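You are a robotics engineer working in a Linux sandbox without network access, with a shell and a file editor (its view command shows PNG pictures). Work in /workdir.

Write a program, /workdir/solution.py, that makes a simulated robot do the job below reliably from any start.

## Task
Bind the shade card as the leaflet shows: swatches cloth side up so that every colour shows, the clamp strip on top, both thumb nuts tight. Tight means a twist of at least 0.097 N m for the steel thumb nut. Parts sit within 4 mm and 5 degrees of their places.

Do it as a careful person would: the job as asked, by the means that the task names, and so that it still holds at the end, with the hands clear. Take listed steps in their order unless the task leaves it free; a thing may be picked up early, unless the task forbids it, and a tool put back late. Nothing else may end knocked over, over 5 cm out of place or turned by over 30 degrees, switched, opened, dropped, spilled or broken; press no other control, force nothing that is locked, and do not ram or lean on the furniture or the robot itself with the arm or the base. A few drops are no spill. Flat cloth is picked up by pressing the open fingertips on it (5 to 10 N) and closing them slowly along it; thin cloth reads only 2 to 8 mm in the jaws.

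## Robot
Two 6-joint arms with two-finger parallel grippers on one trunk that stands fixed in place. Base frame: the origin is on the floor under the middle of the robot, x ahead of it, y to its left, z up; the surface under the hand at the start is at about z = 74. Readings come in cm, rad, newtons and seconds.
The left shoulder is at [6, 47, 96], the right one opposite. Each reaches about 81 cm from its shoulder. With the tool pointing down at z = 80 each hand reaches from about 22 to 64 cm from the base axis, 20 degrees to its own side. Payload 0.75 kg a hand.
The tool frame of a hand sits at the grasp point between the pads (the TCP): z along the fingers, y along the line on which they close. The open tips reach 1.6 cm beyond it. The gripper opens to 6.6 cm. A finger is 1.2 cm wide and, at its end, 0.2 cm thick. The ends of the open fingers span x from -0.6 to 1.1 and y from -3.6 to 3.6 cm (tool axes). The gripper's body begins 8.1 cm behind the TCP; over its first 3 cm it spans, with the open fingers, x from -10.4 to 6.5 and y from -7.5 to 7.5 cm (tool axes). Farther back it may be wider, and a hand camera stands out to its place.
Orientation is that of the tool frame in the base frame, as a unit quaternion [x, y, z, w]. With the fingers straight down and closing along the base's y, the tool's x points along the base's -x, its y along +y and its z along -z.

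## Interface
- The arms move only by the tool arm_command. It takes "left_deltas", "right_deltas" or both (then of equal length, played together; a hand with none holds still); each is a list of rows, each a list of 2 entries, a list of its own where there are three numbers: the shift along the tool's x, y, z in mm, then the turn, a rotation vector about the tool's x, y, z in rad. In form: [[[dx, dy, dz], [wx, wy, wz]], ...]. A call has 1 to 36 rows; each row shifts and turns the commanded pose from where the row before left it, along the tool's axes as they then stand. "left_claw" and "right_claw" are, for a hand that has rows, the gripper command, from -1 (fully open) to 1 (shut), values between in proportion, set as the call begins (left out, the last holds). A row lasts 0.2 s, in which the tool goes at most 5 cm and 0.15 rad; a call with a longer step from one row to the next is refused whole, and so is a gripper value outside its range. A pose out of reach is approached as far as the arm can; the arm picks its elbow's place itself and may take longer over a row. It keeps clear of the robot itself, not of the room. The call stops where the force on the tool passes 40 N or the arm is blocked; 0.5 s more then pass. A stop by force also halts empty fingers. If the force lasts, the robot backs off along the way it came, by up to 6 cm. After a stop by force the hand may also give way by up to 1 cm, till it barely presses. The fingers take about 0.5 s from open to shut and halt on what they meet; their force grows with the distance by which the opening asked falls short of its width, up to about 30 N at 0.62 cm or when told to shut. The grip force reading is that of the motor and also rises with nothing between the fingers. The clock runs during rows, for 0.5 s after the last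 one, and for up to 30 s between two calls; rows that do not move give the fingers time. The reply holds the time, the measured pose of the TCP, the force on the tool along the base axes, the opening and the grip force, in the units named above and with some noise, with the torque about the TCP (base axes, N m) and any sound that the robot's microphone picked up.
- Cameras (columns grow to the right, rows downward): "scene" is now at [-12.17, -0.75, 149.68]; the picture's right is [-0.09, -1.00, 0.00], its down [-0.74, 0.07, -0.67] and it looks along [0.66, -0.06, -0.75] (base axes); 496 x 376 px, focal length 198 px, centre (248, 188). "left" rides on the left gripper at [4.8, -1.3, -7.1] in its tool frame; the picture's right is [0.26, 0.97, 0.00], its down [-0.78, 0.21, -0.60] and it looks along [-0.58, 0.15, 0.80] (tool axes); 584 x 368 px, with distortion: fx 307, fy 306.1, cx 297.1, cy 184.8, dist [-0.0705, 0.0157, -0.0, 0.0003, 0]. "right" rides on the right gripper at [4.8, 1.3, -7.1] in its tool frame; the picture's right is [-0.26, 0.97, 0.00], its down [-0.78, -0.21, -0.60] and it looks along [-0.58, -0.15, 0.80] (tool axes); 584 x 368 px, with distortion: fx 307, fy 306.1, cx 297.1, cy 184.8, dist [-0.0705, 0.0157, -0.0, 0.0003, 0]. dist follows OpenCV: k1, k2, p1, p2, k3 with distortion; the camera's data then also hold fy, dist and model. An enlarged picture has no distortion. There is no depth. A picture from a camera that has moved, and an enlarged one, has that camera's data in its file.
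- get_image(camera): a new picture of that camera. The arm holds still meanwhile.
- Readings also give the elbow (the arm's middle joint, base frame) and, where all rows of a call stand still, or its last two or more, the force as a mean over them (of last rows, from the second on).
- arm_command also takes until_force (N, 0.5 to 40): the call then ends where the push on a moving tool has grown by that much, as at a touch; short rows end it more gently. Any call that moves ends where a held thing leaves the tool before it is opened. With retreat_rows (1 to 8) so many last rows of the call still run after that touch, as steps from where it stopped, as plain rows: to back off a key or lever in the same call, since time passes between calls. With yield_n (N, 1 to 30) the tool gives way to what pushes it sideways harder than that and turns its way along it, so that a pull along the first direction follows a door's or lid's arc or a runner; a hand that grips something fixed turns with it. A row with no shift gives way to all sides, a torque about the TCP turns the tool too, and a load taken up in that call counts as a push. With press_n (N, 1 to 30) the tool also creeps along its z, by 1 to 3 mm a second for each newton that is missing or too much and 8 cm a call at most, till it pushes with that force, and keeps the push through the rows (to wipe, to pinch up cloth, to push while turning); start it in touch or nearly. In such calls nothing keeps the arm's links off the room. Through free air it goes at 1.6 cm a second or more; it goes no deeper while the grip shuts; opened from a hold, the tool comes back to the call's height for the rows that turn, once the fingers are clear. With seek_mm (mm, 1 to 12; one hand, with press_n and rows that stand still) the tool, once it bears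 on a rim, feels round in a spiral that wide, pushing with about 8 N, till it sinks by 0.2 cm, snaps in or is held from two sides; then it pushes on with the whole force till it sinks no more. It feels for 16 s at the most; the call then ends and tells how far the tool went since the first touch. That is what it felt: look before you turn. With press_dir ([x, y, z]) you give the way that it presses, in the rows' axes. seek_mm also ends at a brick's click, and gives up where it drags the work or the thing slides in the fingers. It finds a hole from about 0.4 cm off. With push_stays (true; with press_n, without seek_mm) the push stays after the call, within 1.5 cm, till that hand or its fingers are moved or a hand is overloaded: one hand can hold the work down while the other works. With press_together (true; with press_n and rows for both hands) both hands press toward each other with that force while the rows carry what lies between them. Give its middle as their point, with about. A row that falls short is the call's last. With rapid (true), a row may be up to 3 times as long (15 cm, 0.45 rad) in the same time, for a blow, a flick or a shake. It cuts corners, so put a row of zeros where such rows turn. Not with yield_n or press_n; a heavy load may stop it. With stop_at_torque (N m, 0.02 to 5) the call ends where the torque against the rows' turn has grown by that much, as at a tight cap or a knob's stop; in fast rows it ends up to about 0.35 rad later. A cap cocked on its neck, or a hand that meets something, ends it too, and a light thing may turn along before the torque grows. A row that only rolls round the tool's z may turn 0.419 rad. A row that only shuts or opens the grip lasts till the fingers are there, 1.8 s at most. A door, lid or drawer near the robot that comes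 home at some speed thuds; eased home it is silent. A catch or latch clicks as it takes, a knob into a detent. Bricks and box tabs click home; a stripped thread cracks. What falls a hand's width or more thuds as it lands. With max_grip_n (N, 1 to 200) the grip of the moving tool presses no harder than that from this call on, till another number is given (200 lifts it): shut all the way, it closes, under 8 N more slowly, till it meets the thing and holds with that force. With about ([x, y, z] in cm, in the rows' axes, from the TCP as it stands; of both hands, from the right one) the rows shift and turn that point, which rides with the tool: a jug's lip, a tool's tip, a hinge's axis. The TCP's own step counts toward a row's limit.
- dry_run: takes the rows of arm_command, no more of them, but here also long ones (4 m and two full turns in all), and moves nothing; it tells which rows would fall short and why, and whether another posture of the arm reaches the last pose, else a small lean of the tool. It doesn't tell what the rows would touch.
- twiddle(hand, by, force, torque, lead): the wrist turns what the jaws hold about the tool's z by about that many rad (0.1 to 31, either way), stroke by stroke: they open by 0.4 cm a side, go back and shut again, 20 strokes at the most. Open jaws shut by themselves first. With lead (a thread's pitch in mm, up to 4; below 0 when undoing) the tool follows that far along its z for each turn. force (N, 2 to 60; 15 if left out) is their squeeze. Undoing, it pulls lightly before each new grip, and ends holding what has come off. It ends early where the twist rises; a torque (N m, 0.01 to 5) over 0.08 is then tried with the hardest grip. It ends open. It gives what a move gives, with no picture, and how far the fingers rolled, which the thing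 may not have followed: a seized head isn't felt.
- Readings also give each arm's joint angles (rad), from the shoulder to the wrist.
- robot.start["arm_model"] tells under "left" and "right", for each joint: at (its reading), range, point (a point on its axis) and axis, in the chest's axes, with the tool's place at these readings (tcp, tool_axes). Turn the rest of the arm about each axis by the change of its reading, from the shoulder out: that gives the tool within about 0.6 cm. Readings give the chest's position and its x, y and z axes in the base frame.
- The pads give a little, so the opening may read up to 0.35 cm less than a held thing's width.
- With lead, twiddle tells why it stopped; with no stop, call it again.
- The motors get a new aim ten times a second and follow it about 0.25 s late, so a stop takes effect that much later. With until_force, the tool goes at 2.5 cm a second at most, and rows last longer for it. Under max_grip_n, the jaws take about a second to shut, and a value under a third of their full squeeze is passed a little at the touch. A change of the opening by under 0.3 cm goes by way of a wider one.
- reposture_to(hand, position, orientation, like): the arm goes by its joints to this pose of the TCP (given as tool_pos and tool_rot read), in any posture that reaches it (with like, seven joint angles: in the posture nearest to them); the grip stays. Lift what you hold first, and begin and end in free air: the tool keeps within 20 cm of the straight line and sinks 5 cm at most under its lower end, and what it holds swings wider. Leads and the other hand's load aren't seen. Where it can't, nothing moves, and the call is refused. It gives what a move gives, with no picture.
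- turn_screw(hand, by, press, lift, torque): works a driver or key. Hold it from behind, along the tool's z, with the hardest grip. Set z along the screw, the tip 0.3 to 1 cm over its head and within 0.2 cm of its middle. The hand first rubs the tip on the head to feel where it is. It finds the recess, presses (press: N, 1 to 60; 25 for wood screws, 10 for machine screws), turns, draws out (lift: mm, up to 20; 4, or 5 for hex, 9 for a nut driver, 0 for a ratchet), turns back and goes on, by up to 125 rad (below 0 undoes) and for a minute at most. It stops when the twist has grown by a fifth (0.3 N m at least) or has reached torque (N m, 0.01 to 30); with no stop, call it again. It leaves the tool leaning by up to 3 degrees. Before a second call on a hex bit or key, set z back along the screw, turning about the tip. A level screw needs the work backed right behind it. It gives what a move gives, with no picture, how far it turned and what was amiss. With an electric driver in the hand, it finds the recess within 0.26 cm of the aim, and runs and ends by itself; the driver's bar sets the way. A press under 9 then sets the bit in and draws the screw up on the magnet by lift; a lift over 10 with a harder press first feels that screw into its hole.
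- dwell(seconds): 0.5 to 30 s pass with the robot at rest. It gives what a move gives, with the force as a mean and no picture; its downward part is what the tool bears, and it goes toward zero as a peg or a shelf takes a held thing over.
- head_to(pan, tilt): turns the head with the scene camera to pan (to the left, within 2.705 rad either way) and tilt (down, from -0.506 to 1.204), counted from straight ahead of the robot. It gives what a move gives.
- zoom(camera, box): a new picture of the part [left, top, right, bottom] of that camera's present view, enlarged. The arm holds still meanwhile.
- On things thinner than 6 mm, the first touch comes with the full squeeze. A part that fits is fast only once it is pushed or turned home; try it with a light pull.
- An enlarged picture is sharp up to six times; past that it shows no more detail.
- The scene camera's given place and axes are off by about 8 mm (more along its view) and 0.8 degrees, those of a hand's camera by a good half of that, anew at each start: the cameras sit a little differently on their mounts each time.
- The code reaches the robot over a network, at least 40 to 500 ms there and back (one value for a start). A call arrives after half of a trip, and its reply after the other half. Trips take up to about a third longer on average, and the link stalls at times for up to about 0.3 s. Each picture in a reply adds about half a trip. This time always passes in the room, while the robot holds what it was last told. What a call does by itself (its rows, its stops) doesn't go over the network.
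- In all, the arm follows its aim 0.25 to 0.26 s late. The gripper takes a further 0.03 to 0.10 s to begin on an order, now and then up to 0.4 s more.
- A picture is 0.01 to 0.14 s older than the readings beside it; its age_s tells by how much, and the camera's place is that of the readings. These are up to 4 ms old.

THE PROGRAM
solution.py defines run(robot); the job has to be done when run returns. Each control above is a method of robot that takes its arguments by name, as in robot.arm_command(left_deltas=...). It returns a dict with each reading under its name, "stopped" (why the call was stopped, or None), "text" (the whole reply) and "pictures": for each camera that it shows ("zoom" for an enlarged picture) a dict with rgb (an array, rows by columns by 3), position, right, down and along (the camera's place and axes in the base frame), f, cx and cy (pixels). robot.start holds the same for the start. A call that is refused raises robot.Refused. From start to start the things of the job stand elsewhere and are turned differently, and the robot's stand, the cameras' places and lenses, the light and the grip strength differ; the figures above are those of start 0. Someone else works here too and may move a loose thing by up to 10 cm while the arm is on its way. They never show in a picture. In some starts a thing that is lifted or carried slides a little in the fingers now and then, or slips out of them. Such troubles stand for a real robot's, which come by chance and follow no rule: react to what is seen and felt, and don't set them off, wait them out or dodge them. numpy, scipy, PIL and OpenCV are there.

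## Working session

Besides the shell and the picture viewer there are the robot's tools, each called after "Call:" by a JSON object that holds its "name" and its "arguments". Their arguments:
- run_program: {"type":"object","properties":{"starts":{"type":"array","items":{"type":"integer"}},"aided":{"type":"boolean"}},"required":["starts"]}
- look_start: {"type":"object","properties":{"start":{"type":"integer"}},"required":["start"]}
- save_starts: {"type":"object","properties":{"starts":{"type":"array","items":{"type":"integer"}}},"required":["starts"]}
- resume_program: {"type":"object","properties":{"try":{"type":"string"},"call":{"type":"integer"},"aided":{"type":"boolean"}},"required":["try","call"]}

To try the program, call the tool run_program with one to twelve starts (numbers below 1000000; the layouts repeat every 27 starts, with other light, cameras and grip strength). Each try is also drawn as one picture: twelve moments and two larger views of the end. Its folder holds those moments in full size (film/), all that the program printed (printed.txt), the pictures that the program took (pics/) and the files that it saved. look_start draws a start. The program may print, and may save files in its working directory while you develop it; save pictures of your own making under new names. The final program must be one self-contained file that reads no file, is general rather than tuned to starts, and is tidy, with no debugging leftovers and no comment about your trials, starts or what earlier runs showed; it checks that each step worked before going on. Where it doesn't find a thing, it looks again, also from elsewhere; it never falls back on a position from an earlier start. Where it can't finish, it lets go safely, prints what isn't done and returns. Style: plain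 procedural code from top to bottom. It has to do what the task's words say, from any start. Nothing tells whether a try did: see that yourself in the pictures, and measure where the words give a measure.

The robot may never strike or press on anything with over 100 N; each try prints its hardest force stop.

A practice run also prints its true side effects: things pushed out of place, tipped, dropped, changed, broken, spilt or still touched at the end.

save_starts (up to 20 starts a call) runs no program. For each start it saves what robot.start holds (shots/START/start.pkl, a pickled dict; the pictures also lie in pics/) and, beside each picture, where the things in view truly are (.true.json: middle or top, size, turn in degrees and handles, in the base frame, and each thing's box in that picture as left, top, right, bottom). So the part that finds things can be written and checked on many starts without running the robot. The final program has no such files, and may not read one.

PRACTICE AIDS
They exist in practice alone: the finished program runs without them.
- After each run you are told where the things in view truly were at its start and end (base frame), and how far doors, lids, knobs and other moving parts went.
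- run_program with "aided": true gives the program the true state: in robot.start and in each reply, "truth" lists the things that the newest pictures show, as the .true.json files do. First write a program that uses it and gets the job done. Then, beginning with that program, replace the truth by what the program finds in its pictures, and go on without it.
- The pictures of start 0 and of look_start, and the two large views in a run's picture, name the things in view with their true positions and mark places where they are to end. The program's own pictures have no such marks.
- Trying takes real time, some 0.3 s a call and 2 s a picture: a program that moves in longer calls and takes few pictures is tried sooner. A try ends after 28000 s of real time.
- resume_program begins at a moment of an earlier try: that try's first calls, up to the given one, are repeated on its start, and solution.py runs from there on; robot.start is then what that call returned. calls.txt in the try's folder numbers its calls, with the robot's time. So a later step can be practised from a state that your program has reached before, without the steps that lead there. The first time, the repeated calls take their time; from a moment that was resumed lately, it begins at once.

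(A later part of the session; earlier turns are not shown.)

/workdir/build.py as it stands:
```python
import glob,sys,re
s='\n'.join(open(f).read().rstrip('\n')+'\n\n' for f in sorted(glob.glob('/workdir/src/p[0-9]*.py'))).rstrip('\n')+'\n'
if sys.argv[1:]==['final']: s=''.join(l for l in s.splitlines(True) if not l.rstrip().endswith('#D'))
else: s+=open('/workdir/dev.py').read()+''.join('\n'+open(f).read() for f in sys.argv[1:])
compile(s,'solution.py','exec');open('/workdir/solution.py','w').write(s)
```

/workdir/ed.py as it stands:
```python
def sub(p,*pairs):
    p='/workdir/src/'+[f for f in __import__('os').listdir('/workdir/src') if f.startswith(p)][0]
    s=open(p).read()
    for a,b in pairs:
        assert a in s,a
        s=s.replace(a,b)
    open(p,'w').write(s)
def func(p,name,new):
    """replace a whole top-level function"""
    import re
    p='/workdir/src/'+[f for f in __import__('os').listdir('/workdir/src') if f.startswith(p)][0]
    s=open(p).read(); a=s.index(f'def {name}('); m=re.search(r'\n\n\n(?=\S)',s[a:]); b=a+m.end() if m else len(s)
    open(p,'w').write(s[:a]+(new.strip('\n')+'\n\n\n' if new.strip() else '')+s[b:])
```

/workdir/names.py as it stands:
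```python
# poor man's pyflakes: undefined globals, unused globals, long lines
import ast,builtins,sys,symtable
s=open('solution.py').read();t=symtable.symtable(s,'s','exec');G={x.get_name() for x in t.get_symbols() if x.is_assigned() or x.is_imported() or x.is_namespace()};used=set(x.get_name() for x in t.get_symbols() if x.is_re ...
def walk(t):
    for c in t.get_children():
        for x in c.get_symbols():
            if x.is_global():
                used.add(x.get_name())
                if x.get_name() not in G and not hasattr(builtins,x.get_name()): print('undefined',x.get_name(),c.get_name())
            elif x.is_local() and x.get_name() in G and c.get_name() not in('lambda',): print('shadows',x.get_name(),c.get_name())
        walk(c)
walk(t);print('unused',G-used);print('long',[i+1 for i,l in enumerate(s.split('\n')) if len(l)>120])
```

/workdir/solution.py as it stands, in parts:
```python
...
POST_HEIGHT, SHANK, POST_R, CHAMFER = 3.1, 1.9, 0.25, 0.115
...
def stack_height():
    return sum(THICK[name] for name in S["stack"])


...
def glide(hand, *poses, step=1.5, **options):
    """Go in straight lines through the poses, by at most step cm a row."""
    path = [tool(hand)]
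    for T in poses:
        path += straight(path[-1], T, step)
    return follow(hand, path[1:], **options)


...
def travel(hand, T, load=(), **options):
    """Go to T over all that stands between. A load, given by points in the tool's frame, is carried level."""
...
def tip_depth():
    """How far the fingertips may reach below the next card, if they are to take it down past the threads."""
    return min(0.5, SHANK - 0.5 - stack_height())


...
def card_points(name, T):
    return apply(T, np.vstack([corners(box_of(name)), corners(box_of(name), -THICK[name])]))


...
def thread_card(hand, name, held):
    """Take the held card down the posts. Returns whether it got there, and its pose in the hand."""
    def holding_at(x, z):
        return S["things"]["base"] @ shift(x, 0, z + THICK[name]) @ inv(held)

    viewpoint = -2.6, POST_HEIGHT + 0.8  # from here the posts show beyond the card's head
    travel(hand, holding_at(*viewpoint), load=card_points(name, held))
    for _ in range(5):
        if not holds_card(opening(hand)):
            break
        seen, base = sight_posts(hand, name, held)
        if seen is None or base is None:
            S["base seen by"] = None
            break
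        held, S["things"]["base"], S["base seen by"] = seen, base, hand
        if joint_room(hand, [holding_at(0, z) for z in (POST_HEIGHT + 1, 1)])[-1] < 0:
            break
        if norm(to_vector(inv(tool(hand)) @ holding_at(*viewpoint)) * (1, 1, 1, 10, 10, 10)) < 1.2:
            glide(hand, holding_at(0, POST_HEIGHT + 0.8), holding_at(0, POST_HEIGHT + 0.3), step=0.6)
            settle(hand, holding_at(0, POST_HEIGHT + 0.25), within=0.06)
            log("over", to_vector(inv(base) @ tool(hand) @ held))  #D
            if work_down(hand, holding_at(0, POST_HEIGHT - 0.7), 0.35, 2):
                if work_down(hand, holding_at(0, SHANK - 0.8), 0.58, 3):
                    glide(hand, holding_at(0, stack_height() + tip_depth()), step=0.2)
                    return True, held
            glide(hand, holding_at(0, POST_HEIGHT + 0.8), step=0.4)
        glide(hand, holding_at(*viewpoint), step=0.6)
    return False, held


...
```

```bash
cd /workdir; grep -h "rubbed 3" runs/028_*/log.txt | cut -c1-100; grep -l "rubbed 3" runs/028_*/log.txt; cat src/p3_vision.py
```

```text
[230 640s] rubbed 3 [-0.08  0.06  0.61  0.3   0.29  0.15] 0.58
[199 497s] rubbed 3 [ 0.14  0.05  0.82  0.1  -0.8   0.22] 0.58
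[225 566s] rubbed 3 [ 0.09  0.02  0.96  0.2  -0.57 -0.28] 0.58
[252 642s] rubbed 3 [ 0.09  0.13  0.87  0.37 -0.67  0.27] 0.58
[277 708s] rubbed 3 [-0.03  0.14  0.79  0.32 -0.37  0.46] 0.58
[302 781s] rubbed 3 [ 0.1   0.03  0.84  0.24 -0.83  0.44] 0.58
[233 606s] rubbed 3 [0.   0.02 0.67 0.16 0.22 0.57] 0.58
[264 700s] rubbed 3 [-0.03  0.08  1.06  0.16  0.51  0.39] 0.58
[290 770s] rubbed 3 [-0.11  0.04  0.69  0.31  0.68 -0.05] 0.58
runs/028_start108/log.txt
runs/028_start116/log.txt
runs/028_start129/log.txt
# ---------------------------------------------------------------- cameras

def stated_mount(hand):
    s = SIDE[hand]
    axes = [[-s * 0.2563, -0.7756, -0.5768], [0.9666, -s * 0.2056, -s * 0.153], [0, -0.5967, 0.8025]]
    return pose(Rotation.from_matrix(axes).as_matrix(), (4.8, s * 1.277, -7.14))


def camera_pose(camera, stated, error):
    """True pose of a camera, from its stated pose (scene) or its arm's motor angles (hands)."""
    if camera == "scene":
        return stated @ from_vector(error[:6])
    skew = shift(z=TIP) @ from_vector([0, 0, 0, *error[6:]]) @ shift(z=-TIP)
    return forward(camera, stated + error[:6]) @ skew @ S["mount"][camera]


def prepare(picture, camera):
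    picture = dict(picture, camera=camera)
    axes = np.array([picture["right"], picture["down"], picture["along"]]).T
    picture["stated"] = pose(Rotation.from_matrix(axes).as_matrix(), picture["position"])
    picture["soft"] = cv2.GaussianBlur(picture["rgb"].astype(np.float32), (0, 0), 0.8)
    if camera != "scene":
        picture["stated"] = inverse(camera, picture["stated"] @ inv(stated_mount(camera)))
        picture["opening"] = opening(camera)
    return place_camera(picture)


def place_camera(picture):
    """Give a picture its true camera pose, and mark what the fingers hide in it."""
    camera = picture["camera"]
    picture["pose"] = camera_pose(camera, picture["stated"], S["error"][camera])
    picture["free"] = np.ones(picture["rgb"].shape[:2], np.float32)
    if camera != "scene":
        picture["tool"] = true_pose(camera, picture["stated"])
        for side in (-1, 1):
            finger = np.array([(0.81, 0, TIP), (0.81, 0.2, TIP), (-0.18, 0, TIP), (-3.7, 1, -8), (-3.7, 6, -8),
                               (1.95, 2.7, -4), (1.95, 0.5, -4)])
            hide(picture, apply(picture["tool"], (finger + (0, picture["opening"] / 2, 0)) * (1, side, 1)))
    picture["free"][:3] = picture["free"][-3:] = picture["free"][:, :3] = picture["free"][:, -3:] = 0
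    return picture


def hide(picture, points):
    outline = cv2.convexHull(np.clip(pixels(picture, points), -5000, 5000).round().astype(np.int32))
    cv2.fillConvexPoly(picture["free"], outline, 0)
    cv2.polylines(picture["free"], [outline], True, 0, 7)


def project(picture, points):
    """Pixels of points that are given in the camera's frame."""
    ray = points[..., :2] / np.maximum(points[..., 2:], 0.5)
    if picture.get("dist") is not None:
        r2 = np.minimum((ray ** 2).sum(-1, keepdims=True), 2)
        ray = ray * (1 + picture["dist"][0] * r2 + picture["dist"][1] * r2 ** 2)
    return ray * (picture["f"], picture.get("fy", picture["f"])) + (picture["cx"] - 0.5, picture["cy"] - 0.5)


def pixels(picture, points):
    return project(picture, apply(inv(picture["pose"]), points))


def sample(image, at):
    at = np.asarray(at, np.float32)
    if at.ndim == 2:
        return sample(image, at[None])[0]
    return cv2.remap(image, at[..., 0], at[..., 1], cv2.INTER_LINEAR)


def photo(camera, points=None):
    """A new picture; with points, one enlarged so far that it just shows them."""
    if points is None:
        return prepare(call("get_image", camera=camera)["pictures"][camera], camera)
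    whole = S["whole"][camera]
    if camera != "scene":
        whole["stated"] = read_angles(camera)
    whole["pose"] = camera_pose(camera, whole["stated"], S["error"][camera])
    at, size = pixels(whole, points), np.array(whole["rgb"].shape[1::-1])
    span = size * np.clip((np.ptp(at, axis=0) / size).max(), 1 / 6, 1)
    first = np.clip((at.min(0) + at.max(0) - span) / 2, 0, size - span)
    box = [int(round(v)) for v in (*first, *(first + span))]
    return prepare(call("zoom", camera=camera, box=box)["pictures"]["zoom"], camera)


# ---------------------------------------------------------------- finding things roughly, by colour

def top_view(pictures, frame, box, scale):
    """The pictures laid onto the plane z = 0 of a frame: columns run along its x, rows along its y."""
    x, y = np.meshgrid(np.arange(box[0], box[1], 1 / scale), np.arange(box[2], box[3], 1 / scale))
    points = apply(frame, np.dstack([x, y, 0 * x]))
    rgb, seen = np.zeros(x.shape + (3,), np.float32), np.zeros(x.shape, bool)
    for picture in pictures:
        at = pixels(picture, points)
        new = (sample(picture["free"], at) > 0.99) & ~seen
        rgb[new] = (sample(picture["soft"], at)[new] + 8) * S["balance"][picture["camera"]]
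        seen |= new
    log = np.log(np.maximum(rgb, 8))
    return {"frame": frame, "x": x, "y": y, "scale": scale, "rgb": rgb, "seen": seen,
            "hue": log[..., ::2] - log[..., 1:2]}


def likeness(view, name):
    middle, spread = HUE[name]
    distance = (((view["hue"] - middle) / spread) ** 2).sum(-1)
    return (view["seen"] / (1 + distance ** 2)).astype(np.float32)


def whiteness(view):
    pale = view["rgb"].min(-1) * (abs(view["hue"]).max(-1) < 0.2)
    white = max(np.percentile(pale, 99.3), 140)
    return np.clip((pale / white - 0.7) / 0.15, 0, 1).astype(np.float32)


def best_match(view, layers, headings):
    """Best place for a pattern. A layer is a map with its boxes (box, weight); later boxes cover earlier ones."""
    outline = np.vstack([corners(box) for _, boxes in layers for box, _ in boxes])
    middle = (outline.min(0) + outline.max(0)) / 2
    size = int(norm(outline - middle, axis=1).max() * view["scale"]) + 1
    v, u = np.mgrid[-size:size + 1, -size:size + 1] / view["scale"]
    best = (-np.inf, None)
    for heading in headings:
        c, s = np.cos(heading), np.sin(heading)
        x, y, score = c * u + s * v + middle[0], c * v - s * u + middle[1], 0
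        for image, boxes in layers:
            kernel, taken = np.zeros(u.shape, np.float32), np.zeros(u.shape, bool)
            for (x0, x1, y0, y1), weight in boxes[::-1]:
                within = (x >= x0) & (x < x1) & (y >= y0) & (y < y1) & ~taken
                kernel[within] = weight / max(within.sum(), 1)
                taken |= within
            score = score + cv2.filter2D(image, -1, kernel, borderType=cv2.BORDER_CONSTANT)
        at = np.unravel_index(score.argmax(), score.shape)
        if score[at] > best[0]:
            best = (score[at], view["frame"] @ level(view["x"][at], view["y"][at], 0, heading) @ shift(*-middle))
    return best


def pattern(view, name):
    """Layers that score about 1 on the named thing."""
    box = box_of(name)
    if name == "strip":
        return [(likeness(view, name), [(grown(box, 0.8), -0.7), (box, 1.0)])]
    if name == "base":
        floor = np.maximum.reduce([likeness(view, kind) for kind in ("board", "mat", "wood")])
        return [(likeness(view, name), [(box, 0.6), (grown(box_of("blue"), 0.3), 0.0 if S["stack"] else 0.2)]),
                (floor, [(grown(box, 1.2), 0.4), (box, -0.4)])]
    white = whiteness(view)
    header, cloth = box_of("strip"), (box[0], -CARD_HEAD, box[2], box[3])
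    return [(white, [(grown(header, 0.8), -0.3), (header, 0.5)]),
            (likeness(view, name) * (1 - white), [(grown(cloth, 0.8), -0.3), (cloth, 0.5)])]


# ---------------------------------------------------------------- finding things exactly, by their edges

def line_edge(a, b, out, count, trim=0.08):
    """Rows of point, direction along the edge and direction out of the surface."""
    a, b = np.array(a, float), np.array(b, float)
    points = a + np.linspace(trim, 1 - trim, count)[:, None] * (b - a)
    return np.hstack([points, np.tile([*(b - a) / norm(b - a), *out], (count, 1))])


def round_edge(middle, radius, out, count):
    angle = np.arange(count) * 2 * np.pi / count
    spoke = np.column_stack([np.cos(angle), np.sin(angle), 0 * angle])
    return np.hstack([middle + radius * spoke, np.cross((0, 0, 1), spoke), out * spoke])


def edges_of(name):
    if name == "board":
        a, b, c, d = corners(BOARD_BOX)
        return np.vstack([line_edge(p, q, p + q, 30) for p, q in ((a, b), (b, c), (c, d), (d, a))])
    tail, head, _, half = box_of(name)
    edges = [line_edge((head, -half, 0), (head, half, 0), (1, 0, 0), 20)]
    if name == "base":
        edges.append(line_edge((tail, -half, 0), (tail, half, 0), (-1, 0, 0), 12))
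    else:
        edges.append(line_edge((-head, -half, 0), (-head, half, 0), (-1, 0, 0), 14))
    for side in (-1, 1):
        edges.append(line_edge((head, side * half, 0), (-head, side * half, 0), (0, side, 0), int(5 * head)))
        if name != "strip":
            edges.append(line_edge((-head, side * half, 0), (tail + 1.5, side * half, 0), (0, side, 0),
                                   int(1.5 * LENGTH[name]), 0.03))
    if name not in ("base", "strip"):
        edges.append(line_edge((tail, -0.5, 0), (tail, half, 0), (-1, 0, 0), 8))
    return np.vstack(edges)


def finger_edges(width):
    edges = []
    for s in (-1, 1):
        y = width / 2
        edges += [line_edge((0.808, s * y, TIP), (-0.179, s * y, TIP), (0, 0, 1), 12, 0.2),
                  line_edge((-0.179, s * y, TIP), (-2.191, s * (y + 0.555), -4), (-1, 0, 0), 25, 0.04),
                  line_edge((0.808, s * (y + 0.2), TIP), (1.526, s * (y + 1.795), -2), (1, s, 0), 25, 0.06)]
    return np.vstack(edges)


def edge_pixels(picture, T, edges):
    """Where edges show, with T their pose in the camera's frame, and their outward normals in the picture."""
    at = project(picture, apply(T, edges[:, :3]))
    along = project(picture, apply(T, edges[:, :3] + 0.01 * edges[:, 3:6])) - at
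    out = project(picture, apply(T, edges[:, :3] + 0.01 * edges[:, 6:])) - at
    normal = along[:, ::-1] * (-1, 1) / (norm(along, axis=1, keepdims=True) + 1e-12)
    return at, normal * np.sign((normal * out).sum(1, keepdims=True))


def find_steps(picture, at, normal, reach):
    """Along each normal, the offset in pixels of the first step in colour from the inside, and whether there is one."""
    offsets = np.arange(-reach - 1.5, reach + 1.51, 0.5)
    grid = at[:, None] + offsets[None, :, None] * normal[:, None]
    colour = sum(sample(picture["soft"], grid + k * (normal[:, ::-1] * (-1, 1))[:, None]) for k in (-1, 0, 1)) / 3
    change = np.tanh(norm(colour - colour[:, :3].mean(1, keepdims=True), axis=2) / 50)
    first = (change[:, 2:] - change[:, :-2]).argmax(1)[:, None]
    slope = norm(colour[:, 2:] - colour[:, :-2], axis=2)
    index = np.arange(slope.shape[1])
    peak = (slope * ((index >= first - 1) & (index <= first + 4))).argmax(1).clip(1, len(index) - 2)
    before, top, after = (slope[np.arange(len(at)), peak + k] for k in (-1, 0, 1))
    offset = offsets[peak + 1] + 0.25 * np.clip((after - before) / np.maximum(2 * top - before - after, 1e-6), -2, 2)
    return offset, (top > 3) & (sample(picture["free"], at + offset[:, None] * normal) > 0.99)


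def fit_edges(picture, edges, T, spread, reaches, expected=None):
    """Refine a pose T in the camera's frame; spread tells how far it may lie from the expected one.

    Returns the pose, the share of the visible edge points that agree with it, and its information matrix.
    """
    expected = T if expected is None else expected
    prior = np.diag(1 / np.square(spread))
    nudges = [from_vector(v) for v in 1e-4 * np.eye(6)]
    for reach in reaches:
        at, normal = edge_pixels(picture, T, edges)
        offset, found = find_steps(picture, at, normal, reach)
        target, visible = at + offset[:, None] * normal, sample(picture["free"], at) > 0.99
        for i in range(5):
            at = project(picture, apply(T, edges[:, :3]))
            miss = ((target - at) * normal).sum(1)
            J = np.column_stack([((project(picture, apply(T @ nudge, edges[:, :3])) - at) * normal).sum(1) / 1e-4
                                 for nudge in nudges])
            weight = found * visible / (1 + (miss / max(0.4, 0.6 * reach / (1 + i))) ** 2)
            information = J.T @ (weight[:, None] * J)
            pull = J.T @ (weight * miss) - prior @ to_vector(inv(expected) @ T)
            T = T @ from_vector(np.linalg.solve(information + prior, pull))
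    return T, (found & visible & (abs(miss) < 1)).sum() / max(visible.sum(), 20), information


def refine(picture, edges, T, spread, slack):
    """The pose of a thing whose edges lie within about slack cm of where T puts them."""
    seen = inv(picture["pose"]) @ T
    reach = max(3, int(slack * picture["f"] / norm(seen[:3, 3])))
    reaches = [reach] + [r for r in (16, 10, 6, 4, 3, 2) if r <= reach]
    seen, agreement, information = fit_edges(picture, edges, seen, spread, reaches)
    return picture["pose"] @ seen, agreement, information


def match_near(picture, name, near, radius, turn):
    scale = 4 if picture["camera"] == "scene" else 6
    view = top_view([picture], near, grown(box_of(name), radius + 1), scale)
    steps = int(turn / (3 * DEG))
    return best_match(view, pattern(view, name), np.arange(-steps, steps + 1) * 3 * DEG)


def locate(picture, name, near, radius, turn, spread):
    """Find a card within radius and turn of a pose. Returns as refine does."""
    score, T = match_near(picture, name, near, radius, turn)
    T, agreement, information = refine(picture, edges_of(name), T, spread, 0.5)
    return T, agreement * (score > 0.2), information


def outline_match(picture, T, groups, radius, scale):
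    """Slide a steel shape level, to where the picture shows all groups of its edges. Returns score and pose."""
    frame, eye = shift(*apply(T, groups[0][:, :3]).mean(0)), picture["pose"][:3, 3]
    view = top_view([picture], frame, square(radius + 1), scale)
    soft = cv2.GaussianBlur(np.log(view["rgb"] + 12), (0, 0), 0.8)
    slope = cv2.Sobel(soft, -1, 1, 0, scale=1 / 8) + 1j * cv2.Sobel(soft, -1, 0, 1, scale=1 / 8)
    field = (slope ** 2).sum(2) / ((abs(slope) ** 2).sum(2) + 0.04 ** 2)
    field *= cv2.erode(view["seen"].astype(np.uint8), np.ones((9, 9)))
    scores, size = [], int(1.5 * scale)
    for edges in groups:
        rays = [apply(T, edges[:, :3] + k * edges[:, 3:6]) - eye for k in (0, 0.01)]
        at, on = ((eye + ray * (frame[2, 3] - eye[2]) / ray[:, 2:] - frame[:3, 3]) @ (1, 1j, 0) * scale for ray in rays)
        kernel = np.zeros((2 * size + 1, 2 * size + 1), complex)
        np.add.at(kernel, tuple((part + size + 0.5).astype(int).clip(0, 2 * size) for part in (at.imag, at.real)),
                  -np.exp(2j * np.angle(on - at)) / len(at))
        scores.append(sum(cv2.filter2D(part(field).astype(np.float32), -1, part(kernel).astype(np.float32),
                                       borderType=cv2.BORDER_CONSTANT) for part in (np.real, np.imag)))
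    score = (np.min(scores, axis=0) + np.mean(scores, axis=0)) / 2
    score *= (cv2.blur(likeness(view, "steel"), (24, 24)) / 0.3).clip(0.3, 1)
    score *= np.maximum(abs(view["x"]), abs(view["y"])) <= radius
    at = np.unravel_index(score.argmax(), score.shape)
    return score[at], shift(view["x"][at], view["y"][at]) @ T


# ---------------------------------------------------------------- finding the base

def overhang(poses):
    """For each pose of the base, how far each corner (tail, head, head, tail) lies past the board's front edge."""
    local = inv(S["things"]["board"]) @ np.array(poses)
    return local[:, 0, :3] @ corners(box_of("base")).T + local[:, 0, 3:] - BOARD_BOX[0]


def resting_poses(T):
    """How the base can rest about where T is: on the board, on the table, or tipped over the board's front edge."""
    flat = level(*T[:2, 3], BOARD_Z + THICK["base"], heading_of(T))
    over, edge = overhang([flat])[0], S["things"]["board"] @ shift(BOARD_BOX[0])
    tip = pose(rot_y(np.arcsin((BOARD_Z - TABLE_Z) / min(over.min(), -BASE_HALF))), (0, 0, 0))
    return ([flat] * int(over.mean() > -1.5) + [shift(z=TABLE_Z - BOARD_Z) @ flat] * int(over.max() < 1.5)
            + [edge @ tip @ inv(edge) @ flat] * int(over.mean() < 1.5 and over.max() > -1))


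def chroma(picture):
    """The picture without its brightness: the grey base stands out in it, but its lettering and its shadow do not."""
    log = np.log(picture["soft"] * S["balance"][picture["camera"]] + 25)
    return dict(picture, soft=(200 * (log - log.mean(2, keepdims=True))).astype(np.float32))


def base_outline(picture, T):
    """The edges of the base against the ground: the lower ones on those sides whose wall shows."""
    edges = edges_of("base")
    eye = apply(inv(T), picture["pose"][:3, 3])
    edges[:, 2] = np.where(((eye - edges[:, :3]) * edges[:, 6:]).sum(1) > 0, 0.1 - THICK["base"], -0.1)
    return edges


def match_threads(picture, T, radius):
    """Shift the bare base to where its two bright threads show. Returns their contrast and the pose."""
    view = top_view([picture], T @ shift(z=POST_HEIGHT - 0.5), grown((0, 0, -HOLE_Y, HOLE_Y), radius + 0.5), 12)
    pale = (0.9 * view["rgb"].min(-1)).clip(0, 255).astype(np.uint8)
    bright = cv2.GaussianBlur(np.log((pale + 10.0) / (cv2.medianBlur(pale, 19) + 10.0)).clip(0, 0.7), (0, 0), 2)
    bright *= cv2.erode(view["seen"].astype(np.uint8), np.ones((5, 5)))
    apart = int(24 * HOLE_Y)
    both = np.sqrt(bright[apart:] * bright[:-apart])
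    at = np.unravel_index(both.argmax(), both.shape)
    return both[at], T @ shift(view["x"][at], view["y"][at] + HOLE_Y)


def fit_outline(picture, T, slack):
    return refine(chroma(picture), base_outline(picture, T), T, [1, 1, 0.02, 0.001, 0.001, 0.2], slack)[:2]


def locate_base(picture, near, radius, turn):
    """The pose of the base, within radius and turn of a pose, and the share of its outline that agrees."""
    found, top = [], shift(z=stack_height())
    for T in resting_poses(match_near(picture, "base", near @ shift(z=-0.4), radius, turn)[1]):
        T = match_near(picture, "base", T, 1.5, 4 * DEG)[1]
        rough = fit_outline(picture, T, 1)[0]
        if S["stack"]:
            score, T = match_near(picture, S["stack"][-1], rough @ top, 1, 0)
            plain = score > 0.3
        else:
            contrast, T = match_threads(picture, T, 2)
            plain = contrast > 0.12
        T = T @ inv(top) if plain else rough
        outline, agreement = fit_outline(picture, T, 0.7)
        agreement *= 1 if plain else 0.33  # something may be lying on it
        log("base candidate", T, plain, agreement, to_vector(inv(T) @ outline))  #D
        found.append((pose(outline[:3, :3], T[:3, 3]), agreement - 0.3 * norm((outline - T)[:2, 3])))
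    return max(found, key=lambda fit: fit[1])


def locate_tip(picture, top, radius):
    """Slide the top of a post level, to where its flat tip, its chamfer and its flanks show. Returns score and pose."""
    eye = apply(inv(top), picture["pose"][:3, 3])
    aside = POST_R * np.array([-eye[1], eye[0], 0]) / norm(eye[:2])
    flanks = [line_edge(s * aside - (0, 0, CHAMFER), s * aside - (0, 0, 0.8), s * aside, 8) for s in (-1, 1)]
    rim = round_edge((0, 0, -CHAMFER), POST_R, 1, 48)
    far_rim = rim[rim[:, :2] @ eye[:2] < 0]
    if "strip" in S["stack"]:  # against the strip, the outline shows by its colour alone, whatever the steel mirrors
        even = dict(picture, soft=128 * (picture["soft"] + 10) / (picture["soft"].mean(2, keepdims=True) + 10))
        return outline_match(even, top, [far_rim, np.vstack(flanks)], radius, 60)
    flat = round_edge((0, 0, 0), POST_R - CHAMFER, 1, 40)
    return outline_match(picture, top, [np.vstack([flat] + flanks), far_rim], radius, 60)


def locate_posts(picture, base, radius):
    """The pose of the base from its posts' tips or their nuts, whose spacing tells how far away they are; or None."""
    scores, tops = zip(*(outline_match(picture, nut_seat(base, side), face_edges(), radius, 60) if side in S["tight"]
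                         else locate_tip(picture, post_top(base, side), radius) for side in (-1, 1)))
    eye = picture["pose"][:3, 3]
    a, b = (np.array([*top[:2, 3], base[2, 3] + POST_HEIGHT]) for top in tops)
    middle = eye + ((a + b) / 2 - eye) * 2 * HOLE_Y / norm(b - a)
    found = level(*middle, np.arctan2(a[0] - b[0], b[1] - a[1])) @ shift(z=-POST_HEIGHT)
    log("tips", np.array(scores), to_vector(inv(base) @ found))  #D
    agrees = abs(found[2, 3] - base[2, 3]) < 0.8 and abs(heading_of(inv(base) @ found)) < 12 * DEG
    return found if agrees and min(scores) > 0.2 else None


# ---------------------------------------------------------------- calibration

def fit_mount(picture):
    """Where the hand camera truly sits, from the outline of the fingers. Returns the agreement and the mount."""
    edges, stated = finger_edges(picture["opening"]), inv(stated_mount(picture["camera"]))
    bright = np.log(np.minimum(cv2.GaussianBlur(picture["soft"].max(2), (0, 0), 1.3), 100) + 10)
    moves = np.mgrid[-1:1.01:0.1, -1:1.01:0.1, -1.2:1.21:0.3].reshape(3, -1).T
    at = project(picture, apply(stated, edges[:, :3]) + moves[:, None])
    normal = edge_pixels(picture, stated, edges)[1]
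    contrast = (sample(bright, at + 4 * normal) - sample(bright, at - 4 * normal)).clip(-0.6, 0.6).sum(1)
    bare = dict(picture, free=np.ones_like(picture["free"]))
    T, agreement, _ = fit_edges(bare, edges, shift(*moves[contrast.argmax()]) @ stated,
                                [0.5] * 3 + [0.008] * 3, (6, 4, 3, 2), stated)
    return agreement, inv(T)


def note_sighting(picture, name, height, T, information):
    """Keep a view of a level thing, whose top lies at that height, for the calibration."""
    spread = inv(information + np.diag([1, 1, 1, 30, 30, 30])) * 0.5 + np.diag([0.03 ** 2] * 3 + [0.002 ** 2] * 3)
    S["landmarks"].setdefault(name, np.array([T[0, 3], T[1, 3], heading_of(T)]))
    S["sightings"].append((picture["camera"], picture["stated"], name, height,
                           inv(T) @ picture["pose"], np.linalg.cholesky(inv(spread)).T))


def adjust():
    """Fit the joints' offsets, the cameras' errors and the landmarks to all sightings."""
    spread = {"scene": [0.5, 0.5, 0.9] + [0.01] * 6}
    spread["left"] = spread["right"] = [0.025, 0.025, 0.035, 0.05, 0.04, 0.08, 0.004, 0.004, 0.001]
    values = {**S["error"], **S["landmarks"]}
    ends = np.cumsum([len(v) for v in values.values()])
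    index = {key: np.arange(end - len(v), end) for (key, v), end in zip(values.items(), ends)}
    x = np.concatenate(list(values.values()))
    prior = np.zeros(len(x))
    for camera in spread:
        prior[index[camera]] = 1 / np.square(spread[camera])
    for tolerance in (1000, 100, 20, 6, 6):
        A, b = np.diag(prior + 1e-6), -prior * x
        for camera, stated, name, height, seen_from, weight in S["sightings"]:
            used = np.concatenate([index[camera], index[name]])
            misses = [weight @ to_vector(seen_from @ inv(camera_pose(camera, stated, v[:9]))
                                         @ level(v[9], v[10], height, v[11]))
                      for v in x[used] + 1e-5 * np.eye(13, 12, -1)]
            J = (np.array(misses[1:]) - misses[0]).T / 1e-5
            trust = 1 / (1 + (norm(misses[0]) / tolerance) ** 2)
            A[np.ix_(used, used)] += trust * J.T @ J
            b[used] -= trust * J.T @ misses[0]
        x = x + np.linalg.solve(A, b)
    for key in values:
        values[key][:] = x[index[key]]


def balance(pictures):
    """Set a camera's white balance by the board, which fills most of the middle of the table."""
    view = top_view(pictures, shift(z=BOARD_Z), (40, 68, -38, 42), 2)
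    red, blue = HUE["board"][0] - np.percentile(view["hue"][view["seen"]], 42, axis=0)
    S["balance"][pictures[0]["camera"]] *= np.exp(np.clip([red, 0, blue], -0.15, 0.15))
```

```bash
cd /workdir; cat src/p4_survey.py src/p5_nutvision.py src/p6_tow.py
```

```text
# ---------------------------------------------------------------- looking over the table

def begin(robot):
    S.update(robot=robot, reading=robot.start, adrift=set(), stack=[], tight=set(), tops={}, missed=[],
             landmarks={}, sightings=[], things={}, rests=[],
             clutter=np.zeros((ROOM[3] - ROOM[2], ROOM[1] - ROOM[0]), bool),
             command={}, trim={}, whole={}, shoulder={}, mount={hand: stated_mount(hand) for hand in HANDS},
             error={camera: np.zeros(9) for camera in HANDS + ("scene",)},
             balance={camera: np.ones(3) for camera in HANDS + ("scene",)})
    for hand in HANDS:
        S["shoulder"][hand] = np.add(robot.start["chest position"], robot.start["arm_model"][hand]["point"][1])
        S["whole"][hand] = prepare(robot.start["pictures"][hand], hand)
        reposture(hand, parked(hand))


def overview():
    """With both hands aside, two enlarged pictures that cover the table between them."""
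    for hand in HANDS:
        park(hand)
    return [photo("scene", np.array([(22, -4 * s, TABLE_Z), (74, -4 * s, REST_Z), (37, 52 * s, BOARD_Z)]))
            for s in (1, -1)]


def looks(last_seen=None):
    """One set of pictures after another: over a thing's last place, the overview, then from all over the table."""
    lookouts = [np.array([x, y, BOARD_Z]) for y in (-30, -10, 10, 30) for x in (58, 44, 30)]
    for lookout in [last_seen] * (last_seen is not None) + [None] + lookouts:
        if lookout is None:
            yield overview()
        else:
            hover(nearest_hand(lookout), lookout, 17)
            yield [photo(nearest_hand(lookout))]


def share_shown(picture, name, T):
    return sample(picture["free"], pixels(picture, apply(T, edges_of(name)[:, :3]))).mean()


def landmark(name):
    x, y, heading = S["landmarks"][name]
    return level(x, y, BOARD_Z if name == "board" else REST_Z + THICK[name], heading)


def sight_board(picture, near):
    T, agreement, information = refine(picture, edges_of("board"), near, [1, 1, 1, 0.02, 0.02, 0.05], 1.3)
    log("board", picture["camera"], agreement, to_vector(inv(near) @ T))  #D
    if agreement > 0.6:
        note_sighting(picture, "board", BOARD_Z, T, information)


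def find_board():
    """Turn the head until the scene camera shows the board. Returns the overview from there."""
    for pan, tilt in ((0.0, 0.9), (0.15, 0.8), (-0.15, 1.0)):
        call("head_to", pan=pan, tilt=tilt)
        picture = S["whole"]["scene"] = photo("scene")
        tiles = overview()
        balance(tiles)
        view = top_view([picture], shift(z=BOARD_Z), ROOM, 1.5)
        layers = [(likeness(view, "board"), [(grown(BOARD_BOX, 3), -1), (BOARD_BOX, 1), (grown(BOARD_BOX, -3), 0)])]
        sight_board(picture, best_match(view, layers, np.arange(-15, 15.1, 1.5) * DEG)[1])
        if "board" in S["landmarks"]:
            return tiles
    give_up("the swatch board is not in sight")


def find_clutter():
    """Mark where larger things stand beside or behind the board."""
    view = top_view([place_camera(S["whole"]["scene"])], shift(z=TABLE_Z), ROOM, 1)
    bare = sum(likeness(view, kind) for kind in ("wood", "mat")) > 0.3
    points = np.dstack([view["x"], view["y"], np.full(bare.shape, TABLE_Z)])
    bare |= inside(S["things"]["board"], (-60, *grown(BOARD_BOX, 1.5)[1:]), points)
    taken = cv2.morphologyEx((~bare).astype(np.uint8), cv2.MORPH_OPEN, np.ones((3, 3)))
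    S["clutter"] = cv2.morphologyEx(taken, cv2.MORPH_CLOSE, np.ones((9, 9))) > 0


def find_roughly(tiles, name):
    view = top_view(tiles, shift(z=REST_Z), (16, 78, -52, 56), 2.5)
    return best_match(view, pattern(view, name), np.arange(24 if name in ("base", "strip") else 48) * 7.5 * DEG)


def find_card(tiles, name):
    """Find a loose card anywhere on the table. Returns the picture that shows it, its pose and information."""
    score, T = find_roughly(tiles, name)
    if name == "strip" and T[0, 0] < 0:
        T = T @ level(0, 0, 0, np.pi)
    picture = max(tiles, key=lambda tile: share_shown(tile, name, T))
    T, agreement, information = refine(picture, edges_of(name), T @ shift(z=THICK[name]),
                                       [1, 1, 0.4, 0.03, 0.03, 0.2], 0.7)
    return (picture, T, information) if score > 0.4 and agreement > 0.6 else None


def lettering(picture, T):
    """How plainly the picture shows white lettering at the tail end of a base at T."""
    rgb = top_view([picture], T, (BASE_TAIL - 1, BASE_TAIL + 3, -2.6, 2.6), 8)["rgb"]
    return np.median((rgb.min(-1) - 2 * np.ptp(rgb, axis=-1)).max(1))


def find_base():
    """Find the base anywhere on the table."""
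    for pictures in looks():
        score, near = find_roughly(pictures, "base")
        if score > 0.4:
            break
    else:
        give_up("the base is not in sight")
    picture = photo(pictures[0]["camera"], apply(near, corners(grown(box_of("base"), 4))))
    near[2, 3] = ground(middle_of("base", near)) + THICK["base"] / 2
    view = top_view([picture], near, grown(box_of("base"), 5), 4)
    T = best_match(view, pattern(view, "base"), np.arange(-8, 9, 2) * DEG)[1] @ shift(z=THICK["base"] / 2)
    turned = T @ level(BASE_HEAD + BASE_TAIL, 0, 0, np.pi)
    S["things"]["base"] = max((T, turned), key=lambda T: lettering(picture, T))
    S["base seen by"] = None
    log("find_base", score, lettering(picture, T), lettering(picture, turned))  #D
    check("base", S["things"]["base"])  #D


def see_base(hand):
    """Find the base exactly, from straight above. Returns its pose."""
    for needed in (0.35, 0.35, 0.15):
        near = S["things"]["base"]
        hover(hand, apply(near, (-1, 0, 0)), 12)
        T, agreement = locate_base(photo(hand), near, 5, 24 * DEG)
        log("see_base", hand, agreement)  #D
        check("base", T)  #D
        if agreement > needed:
            S["things"]["base"], S["base seen by"] = T, hand
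            return T
        find_base()
    give_up("the hand camera does not show the base")


def calibrate(hand):
    """Look at the nearest cards in several postures, to learn the camera's mount and the joints' offsets."""
    names = [name for name in ORDER if name in S["landmarks"]]
    names = sorted(names, key=lambda name: norm(S["landmarks"][name][:2] - S["shoulder"][hand][:2]))[:3]
    middle = np.mean([S["landmarks"][name][:2] for name in names], axis=0)
    pictures = []
    for spin, lean, distance in ((-30, 28, 14), (-90, 18, 13), (180, 0, 13), (180, 18, 22), (90, 18, 13)):
        T = level(*middle, REST_Z, outward(hand, middle)) @ shift(-4) @ leaning(lean * DEG)
        travel(hand, backed_off(T @ level(0, 0, 0, -SIDE[hand] * spin * DEG), distance), width=OPEN)
        pictures.append(photo(hand))
    park(hand)
    fits = sorted((fit_mount(picture) for picture in pictures), key=lambda fit: -fit[0])[:3]
    if fits[0][0] < 0.6:
        give_up(f"the {hand} camera does not show the fingers")
    S["mount"][hand] = fits[0][1] @ from_vector(np.median([to_vector(inv(fits[0][1]) @ M) for _, M in fits], axis=0))
    balance([place_camera(pictures[0])])
    for picture in pictures:
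        place_camera(picture)
        for name in names:
            near = landmark(name)
            if share_shown(picture, name, near) > 0.6:
                T, agreement, information = locate(picture, name, near, 4, 12 * DEG, [1, 1, 1, 0.1, 0.1, 0.2])
                log("cal", hand, name, agreement, to_vector(inv(near) @ T))  #D
                if agreement > 0.7:
                    note_sighting(picture, name, near[2, 3], T, information)
        adjust()
    if sum(sighting[0] == hand for sighting in S["sightings"]) < 4:
        give_up(f"the {hand} camera does not show the swatches")
    for picture in pictures:
        sight_board(place_camera(picture), landmark("board"))
    adjust()


def rests_of(name):
    """The wooden blocks on which a card lies at first."""
    apart = 0.5 if name == "strip" else LENGTH[name] / 3
    return [(landmark(name) @ shift(CARD_HEAD - LENGTH[name] / 2 + x, 0, -THICK[name]), REST_BOX)
            for x in (-apart, apart)]


def survey():
    tiles = find_board()
    for name in ORDER:
        found = find_card(tiles, name)
        if found:
            note_sighting(found[0], name, REST_Z + THICK[name], *found[1:])
    adjust()
    for tile in tiles:
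        sight_board(place_camera(tile), landmark("board"))
    for hand in HANDS:
        calibrate(hand)
    S["things"] = {name: landmark(name) for name in S["landmarks"]}
    S["rests"] = [rest for name in ORDER if name in S["things"] for rest in rests_of(name)]
    find_clutter()
    for name in S["things"]:  #D
        check(name, S["things"][name])  #D
    log(S["error"]["left"] / DEG, S["error"]["right"] / DEG, S["error"]["scene"][:3])  #D
    find_base()

# ---------------------------------------------------------------- finding the nuts

def steel_spots(pictures):
    """Places where the pictures show a colourless blob of a nut's size, as (score, point), the likeliest first."""
    spots = []
    ring = cv2.circle(np.zeros((29, 29), np.uint8), (14, 14), 13, 1, 1)
    for picture in pictures:
        view = top_view([picture], shift(z=BOARD_Z + 1), (PLATFORM_X + 5.5, 73, -56, 56), 6)
        rgb = (0.9 * view["rgb"]).clip(8, 255).astype(np.uint8)
        odd = norm(np.log(rgb / cv2.medianBlur(rgb, 31)), axis=2)
        steel = cv2.blur(likeness(view, "steel") * (odd / 0.2).clip(0, 1).astype(np.float32), (6, 6))
        score = (steel - 0.6 * cv2.dilate(steel, ring)) * cv2.erode(view["seen"].astype(np.uint8), np.ones((13, 13)))
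        for at in zip(*np.nonzero((score > 0.08) & (score == cv2.dilate(score, np.ones((15, 15)))))):
            point, eye = np.array([view["x"][at], view["y"][at], BOARD_Z + 1]), picture["pose"][:3, 3]
            on_things = skyline(point, 0.3, NUTS) > BOARD_Z + 0.3 or inside(S["things"]["base"], box_of("base"), point)
            for side in (-1, 1):
                thread = apply(post_top(S["things"]["base"], side), (0, 0, -0.6))
                on_things |= norm(np.cross(thread - eye, point - eye)) < 1.2 * norm(point - eye)
            point += (point - eye) * (ground(point) - BOARD_Z) / (point - eye)[2]
            spots.append((score[at] * (0.2 if on_things else 1), point))
    return sorted(spots, key=lambda spot: -spot[0])


def face_edges():
    """The rim and the bore of a nut's upper face."""
    top = (0, 0, NUT_HEIGHT / 2)
    return [round_edge(top, NUT_FACE, 1, 48), round_edge(top, NUT_BORE, -1, 16)]


def barrel_edges():
    """The ribs of a nut that lies with its x up, and the upper arcs of its two ends."""
    half = NUT_HEIGHT / 2
    ribs = [line_edge((x, y, -half), (x, y, half), (0, 1, 0), 6, 0.15)
            for x, y, *_ in round_edge((0, 0, 0), NUT_R, 1, 36) if x > -0.01]
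    ends = [round_edge((0, 0, z), NUT_R, 1, 48) for z in (-half, half)]
    return [np.vstack(ribs)] + [end[end[:, 0] > 0.4] for end in ends]


def refine_nut(picture, T, spread, slack):
    """The pose of a nut from its upper face, and the share of that face's edges that agree."""
    return refine(picture, np.vstack(face_edges()), T, spread, slack)[:2]


def locate_nut(picture, point, radius):
    """The pose of a nut that stands or lies within radius of a point, or None."""
    floor = skyline(point, -0.5, NUTS)
    floor = floor if floor < CLUTTER_Z else TABLE_Z
    standing = shift(*point[:2], floor + NUT_HEIGHT / 2)
    score, T = outline_match(picture, standing, face_edges(), radius, 24)
    T, agreement = refine_nut(picture, T, [1, 1, 1, 0.01, 0.01, 0.001], 0.12)
    log("nut standing", score, agreement, T)  #D
    if (score > 0.4 and agreement > 0.6) or (score > 0.2 and agreement > 0.85):
        return T

    def lying(place, heading):
        return level(*place[:2], floor + NUT_R, heading) @ pose(rot_y(-np.pi / 2), (0, 0, 0))

    headings = np.arange(0, 180, 15) * DEG
    for reach in (radius, 0.6):
        matches = [(*outline_match(picture, lying(point, h), barrel_edges(), reach, 24), h) for h in headings]
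        score, T, heading = max(matches, key=lambda match: match[0])
        point, headings = T[:3, 3], heading + np.arange(-12, 13, 4) * DEG
        floor = min(floor, skyline(point, -0.1, NUTS))
    log("nut lying", score, T[:3, 3], heading / DEG)  #D
    return T if score > 0.18 + 0.1 * radius else None

# ---------------------------------------------------------------- bringing the base within reach

def card_grasp(name, lean, depth=0.5):
    """The tool's pose in a card's frame: beside its holes, with the fingertips reaching that far below it."""
    return shift(z=0.5 * abs(np.sin(lean)) - THICK[name] - depth) @ leaning(lean) @ shift(-0.3, 0, -TIP)


def laying_room(hand, base, grasp):
    return joint_room(hand, [base @ shift(x, 0, z) @ grasp for x, z in ((-4, 6), (0, 6), (0, 1))])[-1]


def upright_over(hand, point):
    """The upright tool with its fingertips at a point and its roll joint in the middle of its range."""
    return level(*point, outward(hand, point) + np.pi) @ shift(z=TIP) @ leaning(0)


def nut_hand(base, spare=0.03):
    """The hand that is nearer to the posts, if it stands upright over both; or None."""
    hand = nearest_hand(base[:3, 3])
    over = [upright_over(hand, post_top(base, side)[:3, 3] + (0, 0, 4)) for side in (-1, 1)]
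    return hand if joint_room(hand, over)[-1] > spare else None


def workable(base, spare=0.03):
    """Whether the base lies flat on the table, with both hands able to lay cards on and one to turn the nuts."""
    outline, nearest = apply(base, corners(box_of("base"))), PLATFORM_X + 1 + 25 * spare
    if (tilt_of(base) > 2.5 * DEG or base[2, 3] > TABLE_Z + THICK["base"] + 0.6
            or inside(S["things"]["board"], grown(BOARD_BOX, -1), outline).any()
            or base[0, 3] < nearest + 8.3 or outline[:, 0].min() < nearest):
        return False
    room = min(laying_room(hand, base, card_grasp("red", 22 * DEG)) for hand in HANDS)
    return (room > spare or "strip" in S["stack"]) and nut_hand(base, spare) is not None


def swing(T, pivot, angle):
    """Poses of the base as it turns about a point of its middle line."""
    count = int(abs(angle) * 20) + 1
    return [T @ level(pivot, 0, 0, angle * (i + 1) / count) @ shift(-pivot) for i in range(count)]


def draw_along(T, side, length):
    """Poses of the base as it runs straight, along the line from the middle of its tail edge to one post."""
    way = np.array([-BASE_TAIL, side * HOLE_Y, 0]) / np.hypot(BASE_TAIL, HOLE_Y)
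    return [T @ shift(*way * part) for part in np.linspace(0, length, int(np.ceil(abs(length))) + 1)[1:]]


def push_route(base):
    """Poses of the base as its tail is pushed off the board's front edge; none while its head is on the board."""
    over = overhang([base])[0]
    if over[1:3].max() > 0 or over.max() < -0.5:
        return []
    route = swing(base, BASE_HEAD, -np.sign(base[1, 0]) * (abs(heading_of(base)) - 85 * DEG))
    return route[:1 + (overhang(route).max(1) > -0.5).sum()]


def gaps(route, points):
    """For each pose of the base, the distance of each point from its outline."""
    back = inv(np.array(route))
    x, y = (back[:, i, :2] @ points[:, :2].T + back[:, i, 3:] for i in (0, 1))
    return np.maximum.reduce([BASE_TAIL - x, x - BASE_HEAD, abs(y) - BASE_HALF])


def manoeuvres(start, side):
    """Ways to lead the base by one post to a place before the robot: cost, swing, straight run, swing, way back."""
    drawbar = np.array([-BASE_TAIL, side * HOLE_Y])
    tail, heading = apply(start, (BASE_TAIL, 0, 0))[:2], heading_of(start) + np.arctan2(drawbar[1], drawbar[0])
    for goal in [np.array([x, y]) for x in (28, 29, 30) for y in (-17, -14.5, -12.5, -10.5, -8.5, 7, 9, 11, 13)]:
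        post = goal - (side * HOLE_Y * np.sign(goal[1]), 0)
        for first in np.arange(-60, 61, 4) * DEG:
            ahead, aside = (post - tail) @ rot_z(heading + first)[:2, :2]
            for left in np.array([-1, 1]) * np.sqrt(max(drawbar @ drawbar - aside ** 2, 0)):
                length, last = ahead - left, np.arctan2(aside, left)
                cost = 20 * (abs(first) + abs(last)) + abs(length) + abs(abs(goal[1]) - 10.5) + 10 * (goal[1] > 0)
                if left:
                    yield cost + 2 * (goal[1] < -13), first, length, last, (goal[1] + 10.5) * (goal[1] < -13)


def hazards(route, side):
    """What speaks against a route: climbing back onto the board, nearing the robot, stretching the arm."""
    over, places = overhang(route) + 0.5, np.array(route) @ (0, side * HOLE_Y, 0, 1)
    reach = np.min([norm(places[:, :2] - S["shoulder"][hand][:2], axis=1) for hand in HANDS], axis=0)
    front = apply(S["things"]["board"], (BOARD_BOX[0], 0, 0))[0]
    return (3 * (over.clip(0) * (np.minimum.accumulate(over) < 0)).sum()
            + 2 * ((PLATFORM_X + 2.7 - front - over).clip(0) ** 2).sum() + ((reach - 70.5).clip(0) ** 2).sum())


def lead_route(base, side):
    """Poses of the base as it is led by one post, like a trailer on its tail edge; from afar it may back up first.

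    The route keeps off the cards, and off the nuts where it can. Returns its cost and its poses.
    """
    start = level(*base[:2, 3], TABLE_Z + THICK["base"], heading_of(base))
    cards = np.vstack([apply(T, np.vstack([edges_of(name)[::2, :3], corners(box_of(name))]))
                       for name, T in S["things"].items() if name in ORDER] + [np.zeros((0, 3))])
    nuts = np.reshape([T[:3, 3] for name, T in S["things"].items() if name in NUTS], (-1, 3))
    openings = [[start]] + [[start] + draw_along(start, side, -back) for back in (3, 6) if start[0, 3] > 56 + back]
    plans = [(cost + len(begun), begun, *moves) for begun in openings for cost, *moves in manoeuvres(begun[-1], side)]
    best = (np.inf, [])
    for cost, begun, first, length, last, back in sorted(plans, key=lambda plan: plan[0]):
        if cost > best[0]:
            break
        route = begun + swing(begun[-1], BASE_TAIL, first)
        route += draw_along(route[-1], side, length)
        route += swing(route[-1], BASE_TAIL, last)
        route += draw_along(route[-1], side, back)
        whole = route + push_route(route[-1])
        cost += (len(whole) - len(route) + 12) * (len(whole) > len(route)) + hazards(whole, side)
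        if cost < best[0] and workable(whole[-1], 0.08):
            cost += 4 * ((2.5 - gaps(whole, cards).min(1, initial=2.5)) ** 2).sum()
            cost += 15 * (gaps(whole, nuts).min(0) < NUT_R + 2).sum()
            best = min(best, (cost, route), key=lambda plan: plan[0])
    return best


def with_heights(base, route):
    """A level route made to start from the base's true pose and to step down where the base leaves the board."""
    heights = [ground(apply(T, [(2, -4, 0), (2, 4, 0), (-8, 0, 0)])).max() + 0.3 - TABLE_Z for T in route]
    heights = np.convolve(np.pad(heights, (3, 0), "edge"), np.ones(4) / 4, "valid")
    return [between(T @ inv(route[0]) @ base, shift(z=z) @ T, min(i / 10, 1))
            for i, (T, z) in enumerate(zip(route, heights))]


def choose_hold(route, holds, width):
    """The hand and the hold with which the base can be taken farthest along a route, and that stretch of it."""
    options = []
    for hold in holds:
        for hand in HANDS:
            if joint_room(hand, [route[0] @ hold])[0] > 0:
                count = 3 * (joint_room(hand, [T @ hold for T in route[2:-1:3] + route[-1:]]) > 0.03).sum()
                cost = np.arccos(-hold[2, 2].clip(-1, 1)) + 0.2 * max(len(route) - count, 0)
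                cost += 0.6 * (hand != S["base seen by"])
                if count:
                    options.append((cost, hand, route[0] @ hold, hold, route[:count]))
    return choose(options, width, ["base"])


def plan_base_move(base):
    """The next move: whether it is a push, the poses that the base is to sweep in all, and the hold or None."""
    postures = [level(0, 0, 0, heading * DEG) @ leaning(lean * DEG)
                for lean in (-53, -49, -45, -41, -32, -18, 0, 18, 32)
                for heading in range(0, 360, 10 if lean < -40 else 20)]
    ways = sorted(((*lead_route(base, side), side) for side in (-1, 1)), key=lambda way: way[0])
    start = level(*base[:2, 3], BOARD_Z, heading_of(base))
    push = push_route(start)
    if push and (len(ways[0][1]) < 8 or len(push) < 8) and (tilt_of(base) > 2.5 * DEG or len(push) > 3):
        edge = -np.sign(base[1, 0]) * (BASE_HALF + 2)
        route = [start] + push + swing(push[-1], BASE_HEAD, 0.024 * edge)
        options = [choose_hold(route, [shift(BASE_TAIL + along, edge, 0.35) @ posture @ shift(-0.3, 0, -TIP)
                                       for posture in postures], 0) for along in (2.5, 5.5, 8)]
        return True, route, min(filter(None, options), key=lambda option: max(tightness(option[2], 0, ["base"]), 0.5),
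                                default=None)
    best = (np.inf, [], None)
    for cost, way, side in ways:
        if cost < best[0]:
            stretch = 14 if base[0, 3] > 50 else 30
            route = with_heights(base, way if len(way) <= stretch + 8 else way[:stretch])
            height = max(1.8, stack_height() + 1.45)
            firm, farthest = ([shift(0, side * HOLE_Y, z) @ posture @ shift(-0.2, 0, -out) for posture in postures]
                              for z, out in ((height, 0.5), (max(height, 2.5), 1.0)))
            option = choose_hold(route, firm, 3) or choose_hold(route[:9], farthest, 3)
            if option:
                best = min(best, (cost + 10 * option[0], way + push_route(way[-1]), option), key=lambda b: b[0])
    return False, best[1], best[2]


def move_base(pushing, hand, hold, route):
    """Push the base with shut fingers, or lead it by a post."""
    width = 0.3 if pushing else 3
    stopped = travel(hand, route[0] @ hold @ shift(z=-3.5), width=width) or glide(hand, route[0] @ hold, step=0.8)
    if stopped or not (pushing or 0.1 < grip(hand, 0) < 1.7):
        S["missed"].append(route[0] @ hold)
    else:
        follow(hand, [T for A, B in zip(route, route[1:]) for T in straight(A @ hold, B @ hold, 0.8)])
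        S["things"]["base"] = min(route[:len(route) - 3 * pushing], key=lambda T: norm((T @ hold - tool(hand))[:2, 3]))
    rep(hand, "moved base")  #D
    if not pushing:
        glide(hand, tool(hand), rest=0)
        grip(hand, width)
    glide(hand, shift(z=2) @ tool(hand) @ shift(z=-2), rest=0)


def bring_base_near():
    """The upright hand does not reach far over the board, so the base is moved onto the table before it."""
    for _ in range(20):
        base, hand = S["things"]["base"], S["base seen by"]
        if workable(base) and hand:
            return
        pushing, sweep, option = (False, [], None) if workable(base) else plan_base_move(base)
        if option is None and hand:
            break
        if option is None or option[1] != hand:
            if not clear_nuts_off(sweep):
                see_base(option[1] if option else nearest_hand(base[:3, 3]))
        elif not clear_nuts_off(sweep):
            log("push" if pushing else "lead", *option[:3], len(option[4]), "of", len(sweep), option[4][-1])  #D
            move_base(pushing, hand, *option[3:])
            see_base(hand)
    give_up("the base cannot be brought within reach")
```

```bash
cd /workdir; python - <<'E'
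from ed import *
sub('p7',("""    travel(hand, holding_at(*viewpoint), load=card_points(name, held))
    for _ in range(5):""","""    slack = 0.58
    travel(hand, holding_at(*viewpoint), load=card_points(name, held))
    for _ in range(5):"""),
("""holding_at(0, SHANK - 0.8), 0.58, 3):
                    glide(hand, holding_at(0, stack_height() + tip_depth()), step=0.2)
                    return True, held
""","""holding_at(0, SHANK - 0.8), slack, 3):
                    glide(hand, holding_at(0, stack_height() + tip_depth()), step=0.2)
                    return True, held
                slack += 0.06  # where rubbing gets the card no lower, the fingertips may be on the stack already
"""))
E
python build.py final; python names.py; cp -r src src_032; grep -n -i -E "#D|log\(|debug|truth|open\(|start [0-9]|trial" solution.py | grep -v "np.log" ; wc solution.py; python -c "import solution"
```

```text
unused {'run'}
long []
 1971 12265 92420 solution.py
```

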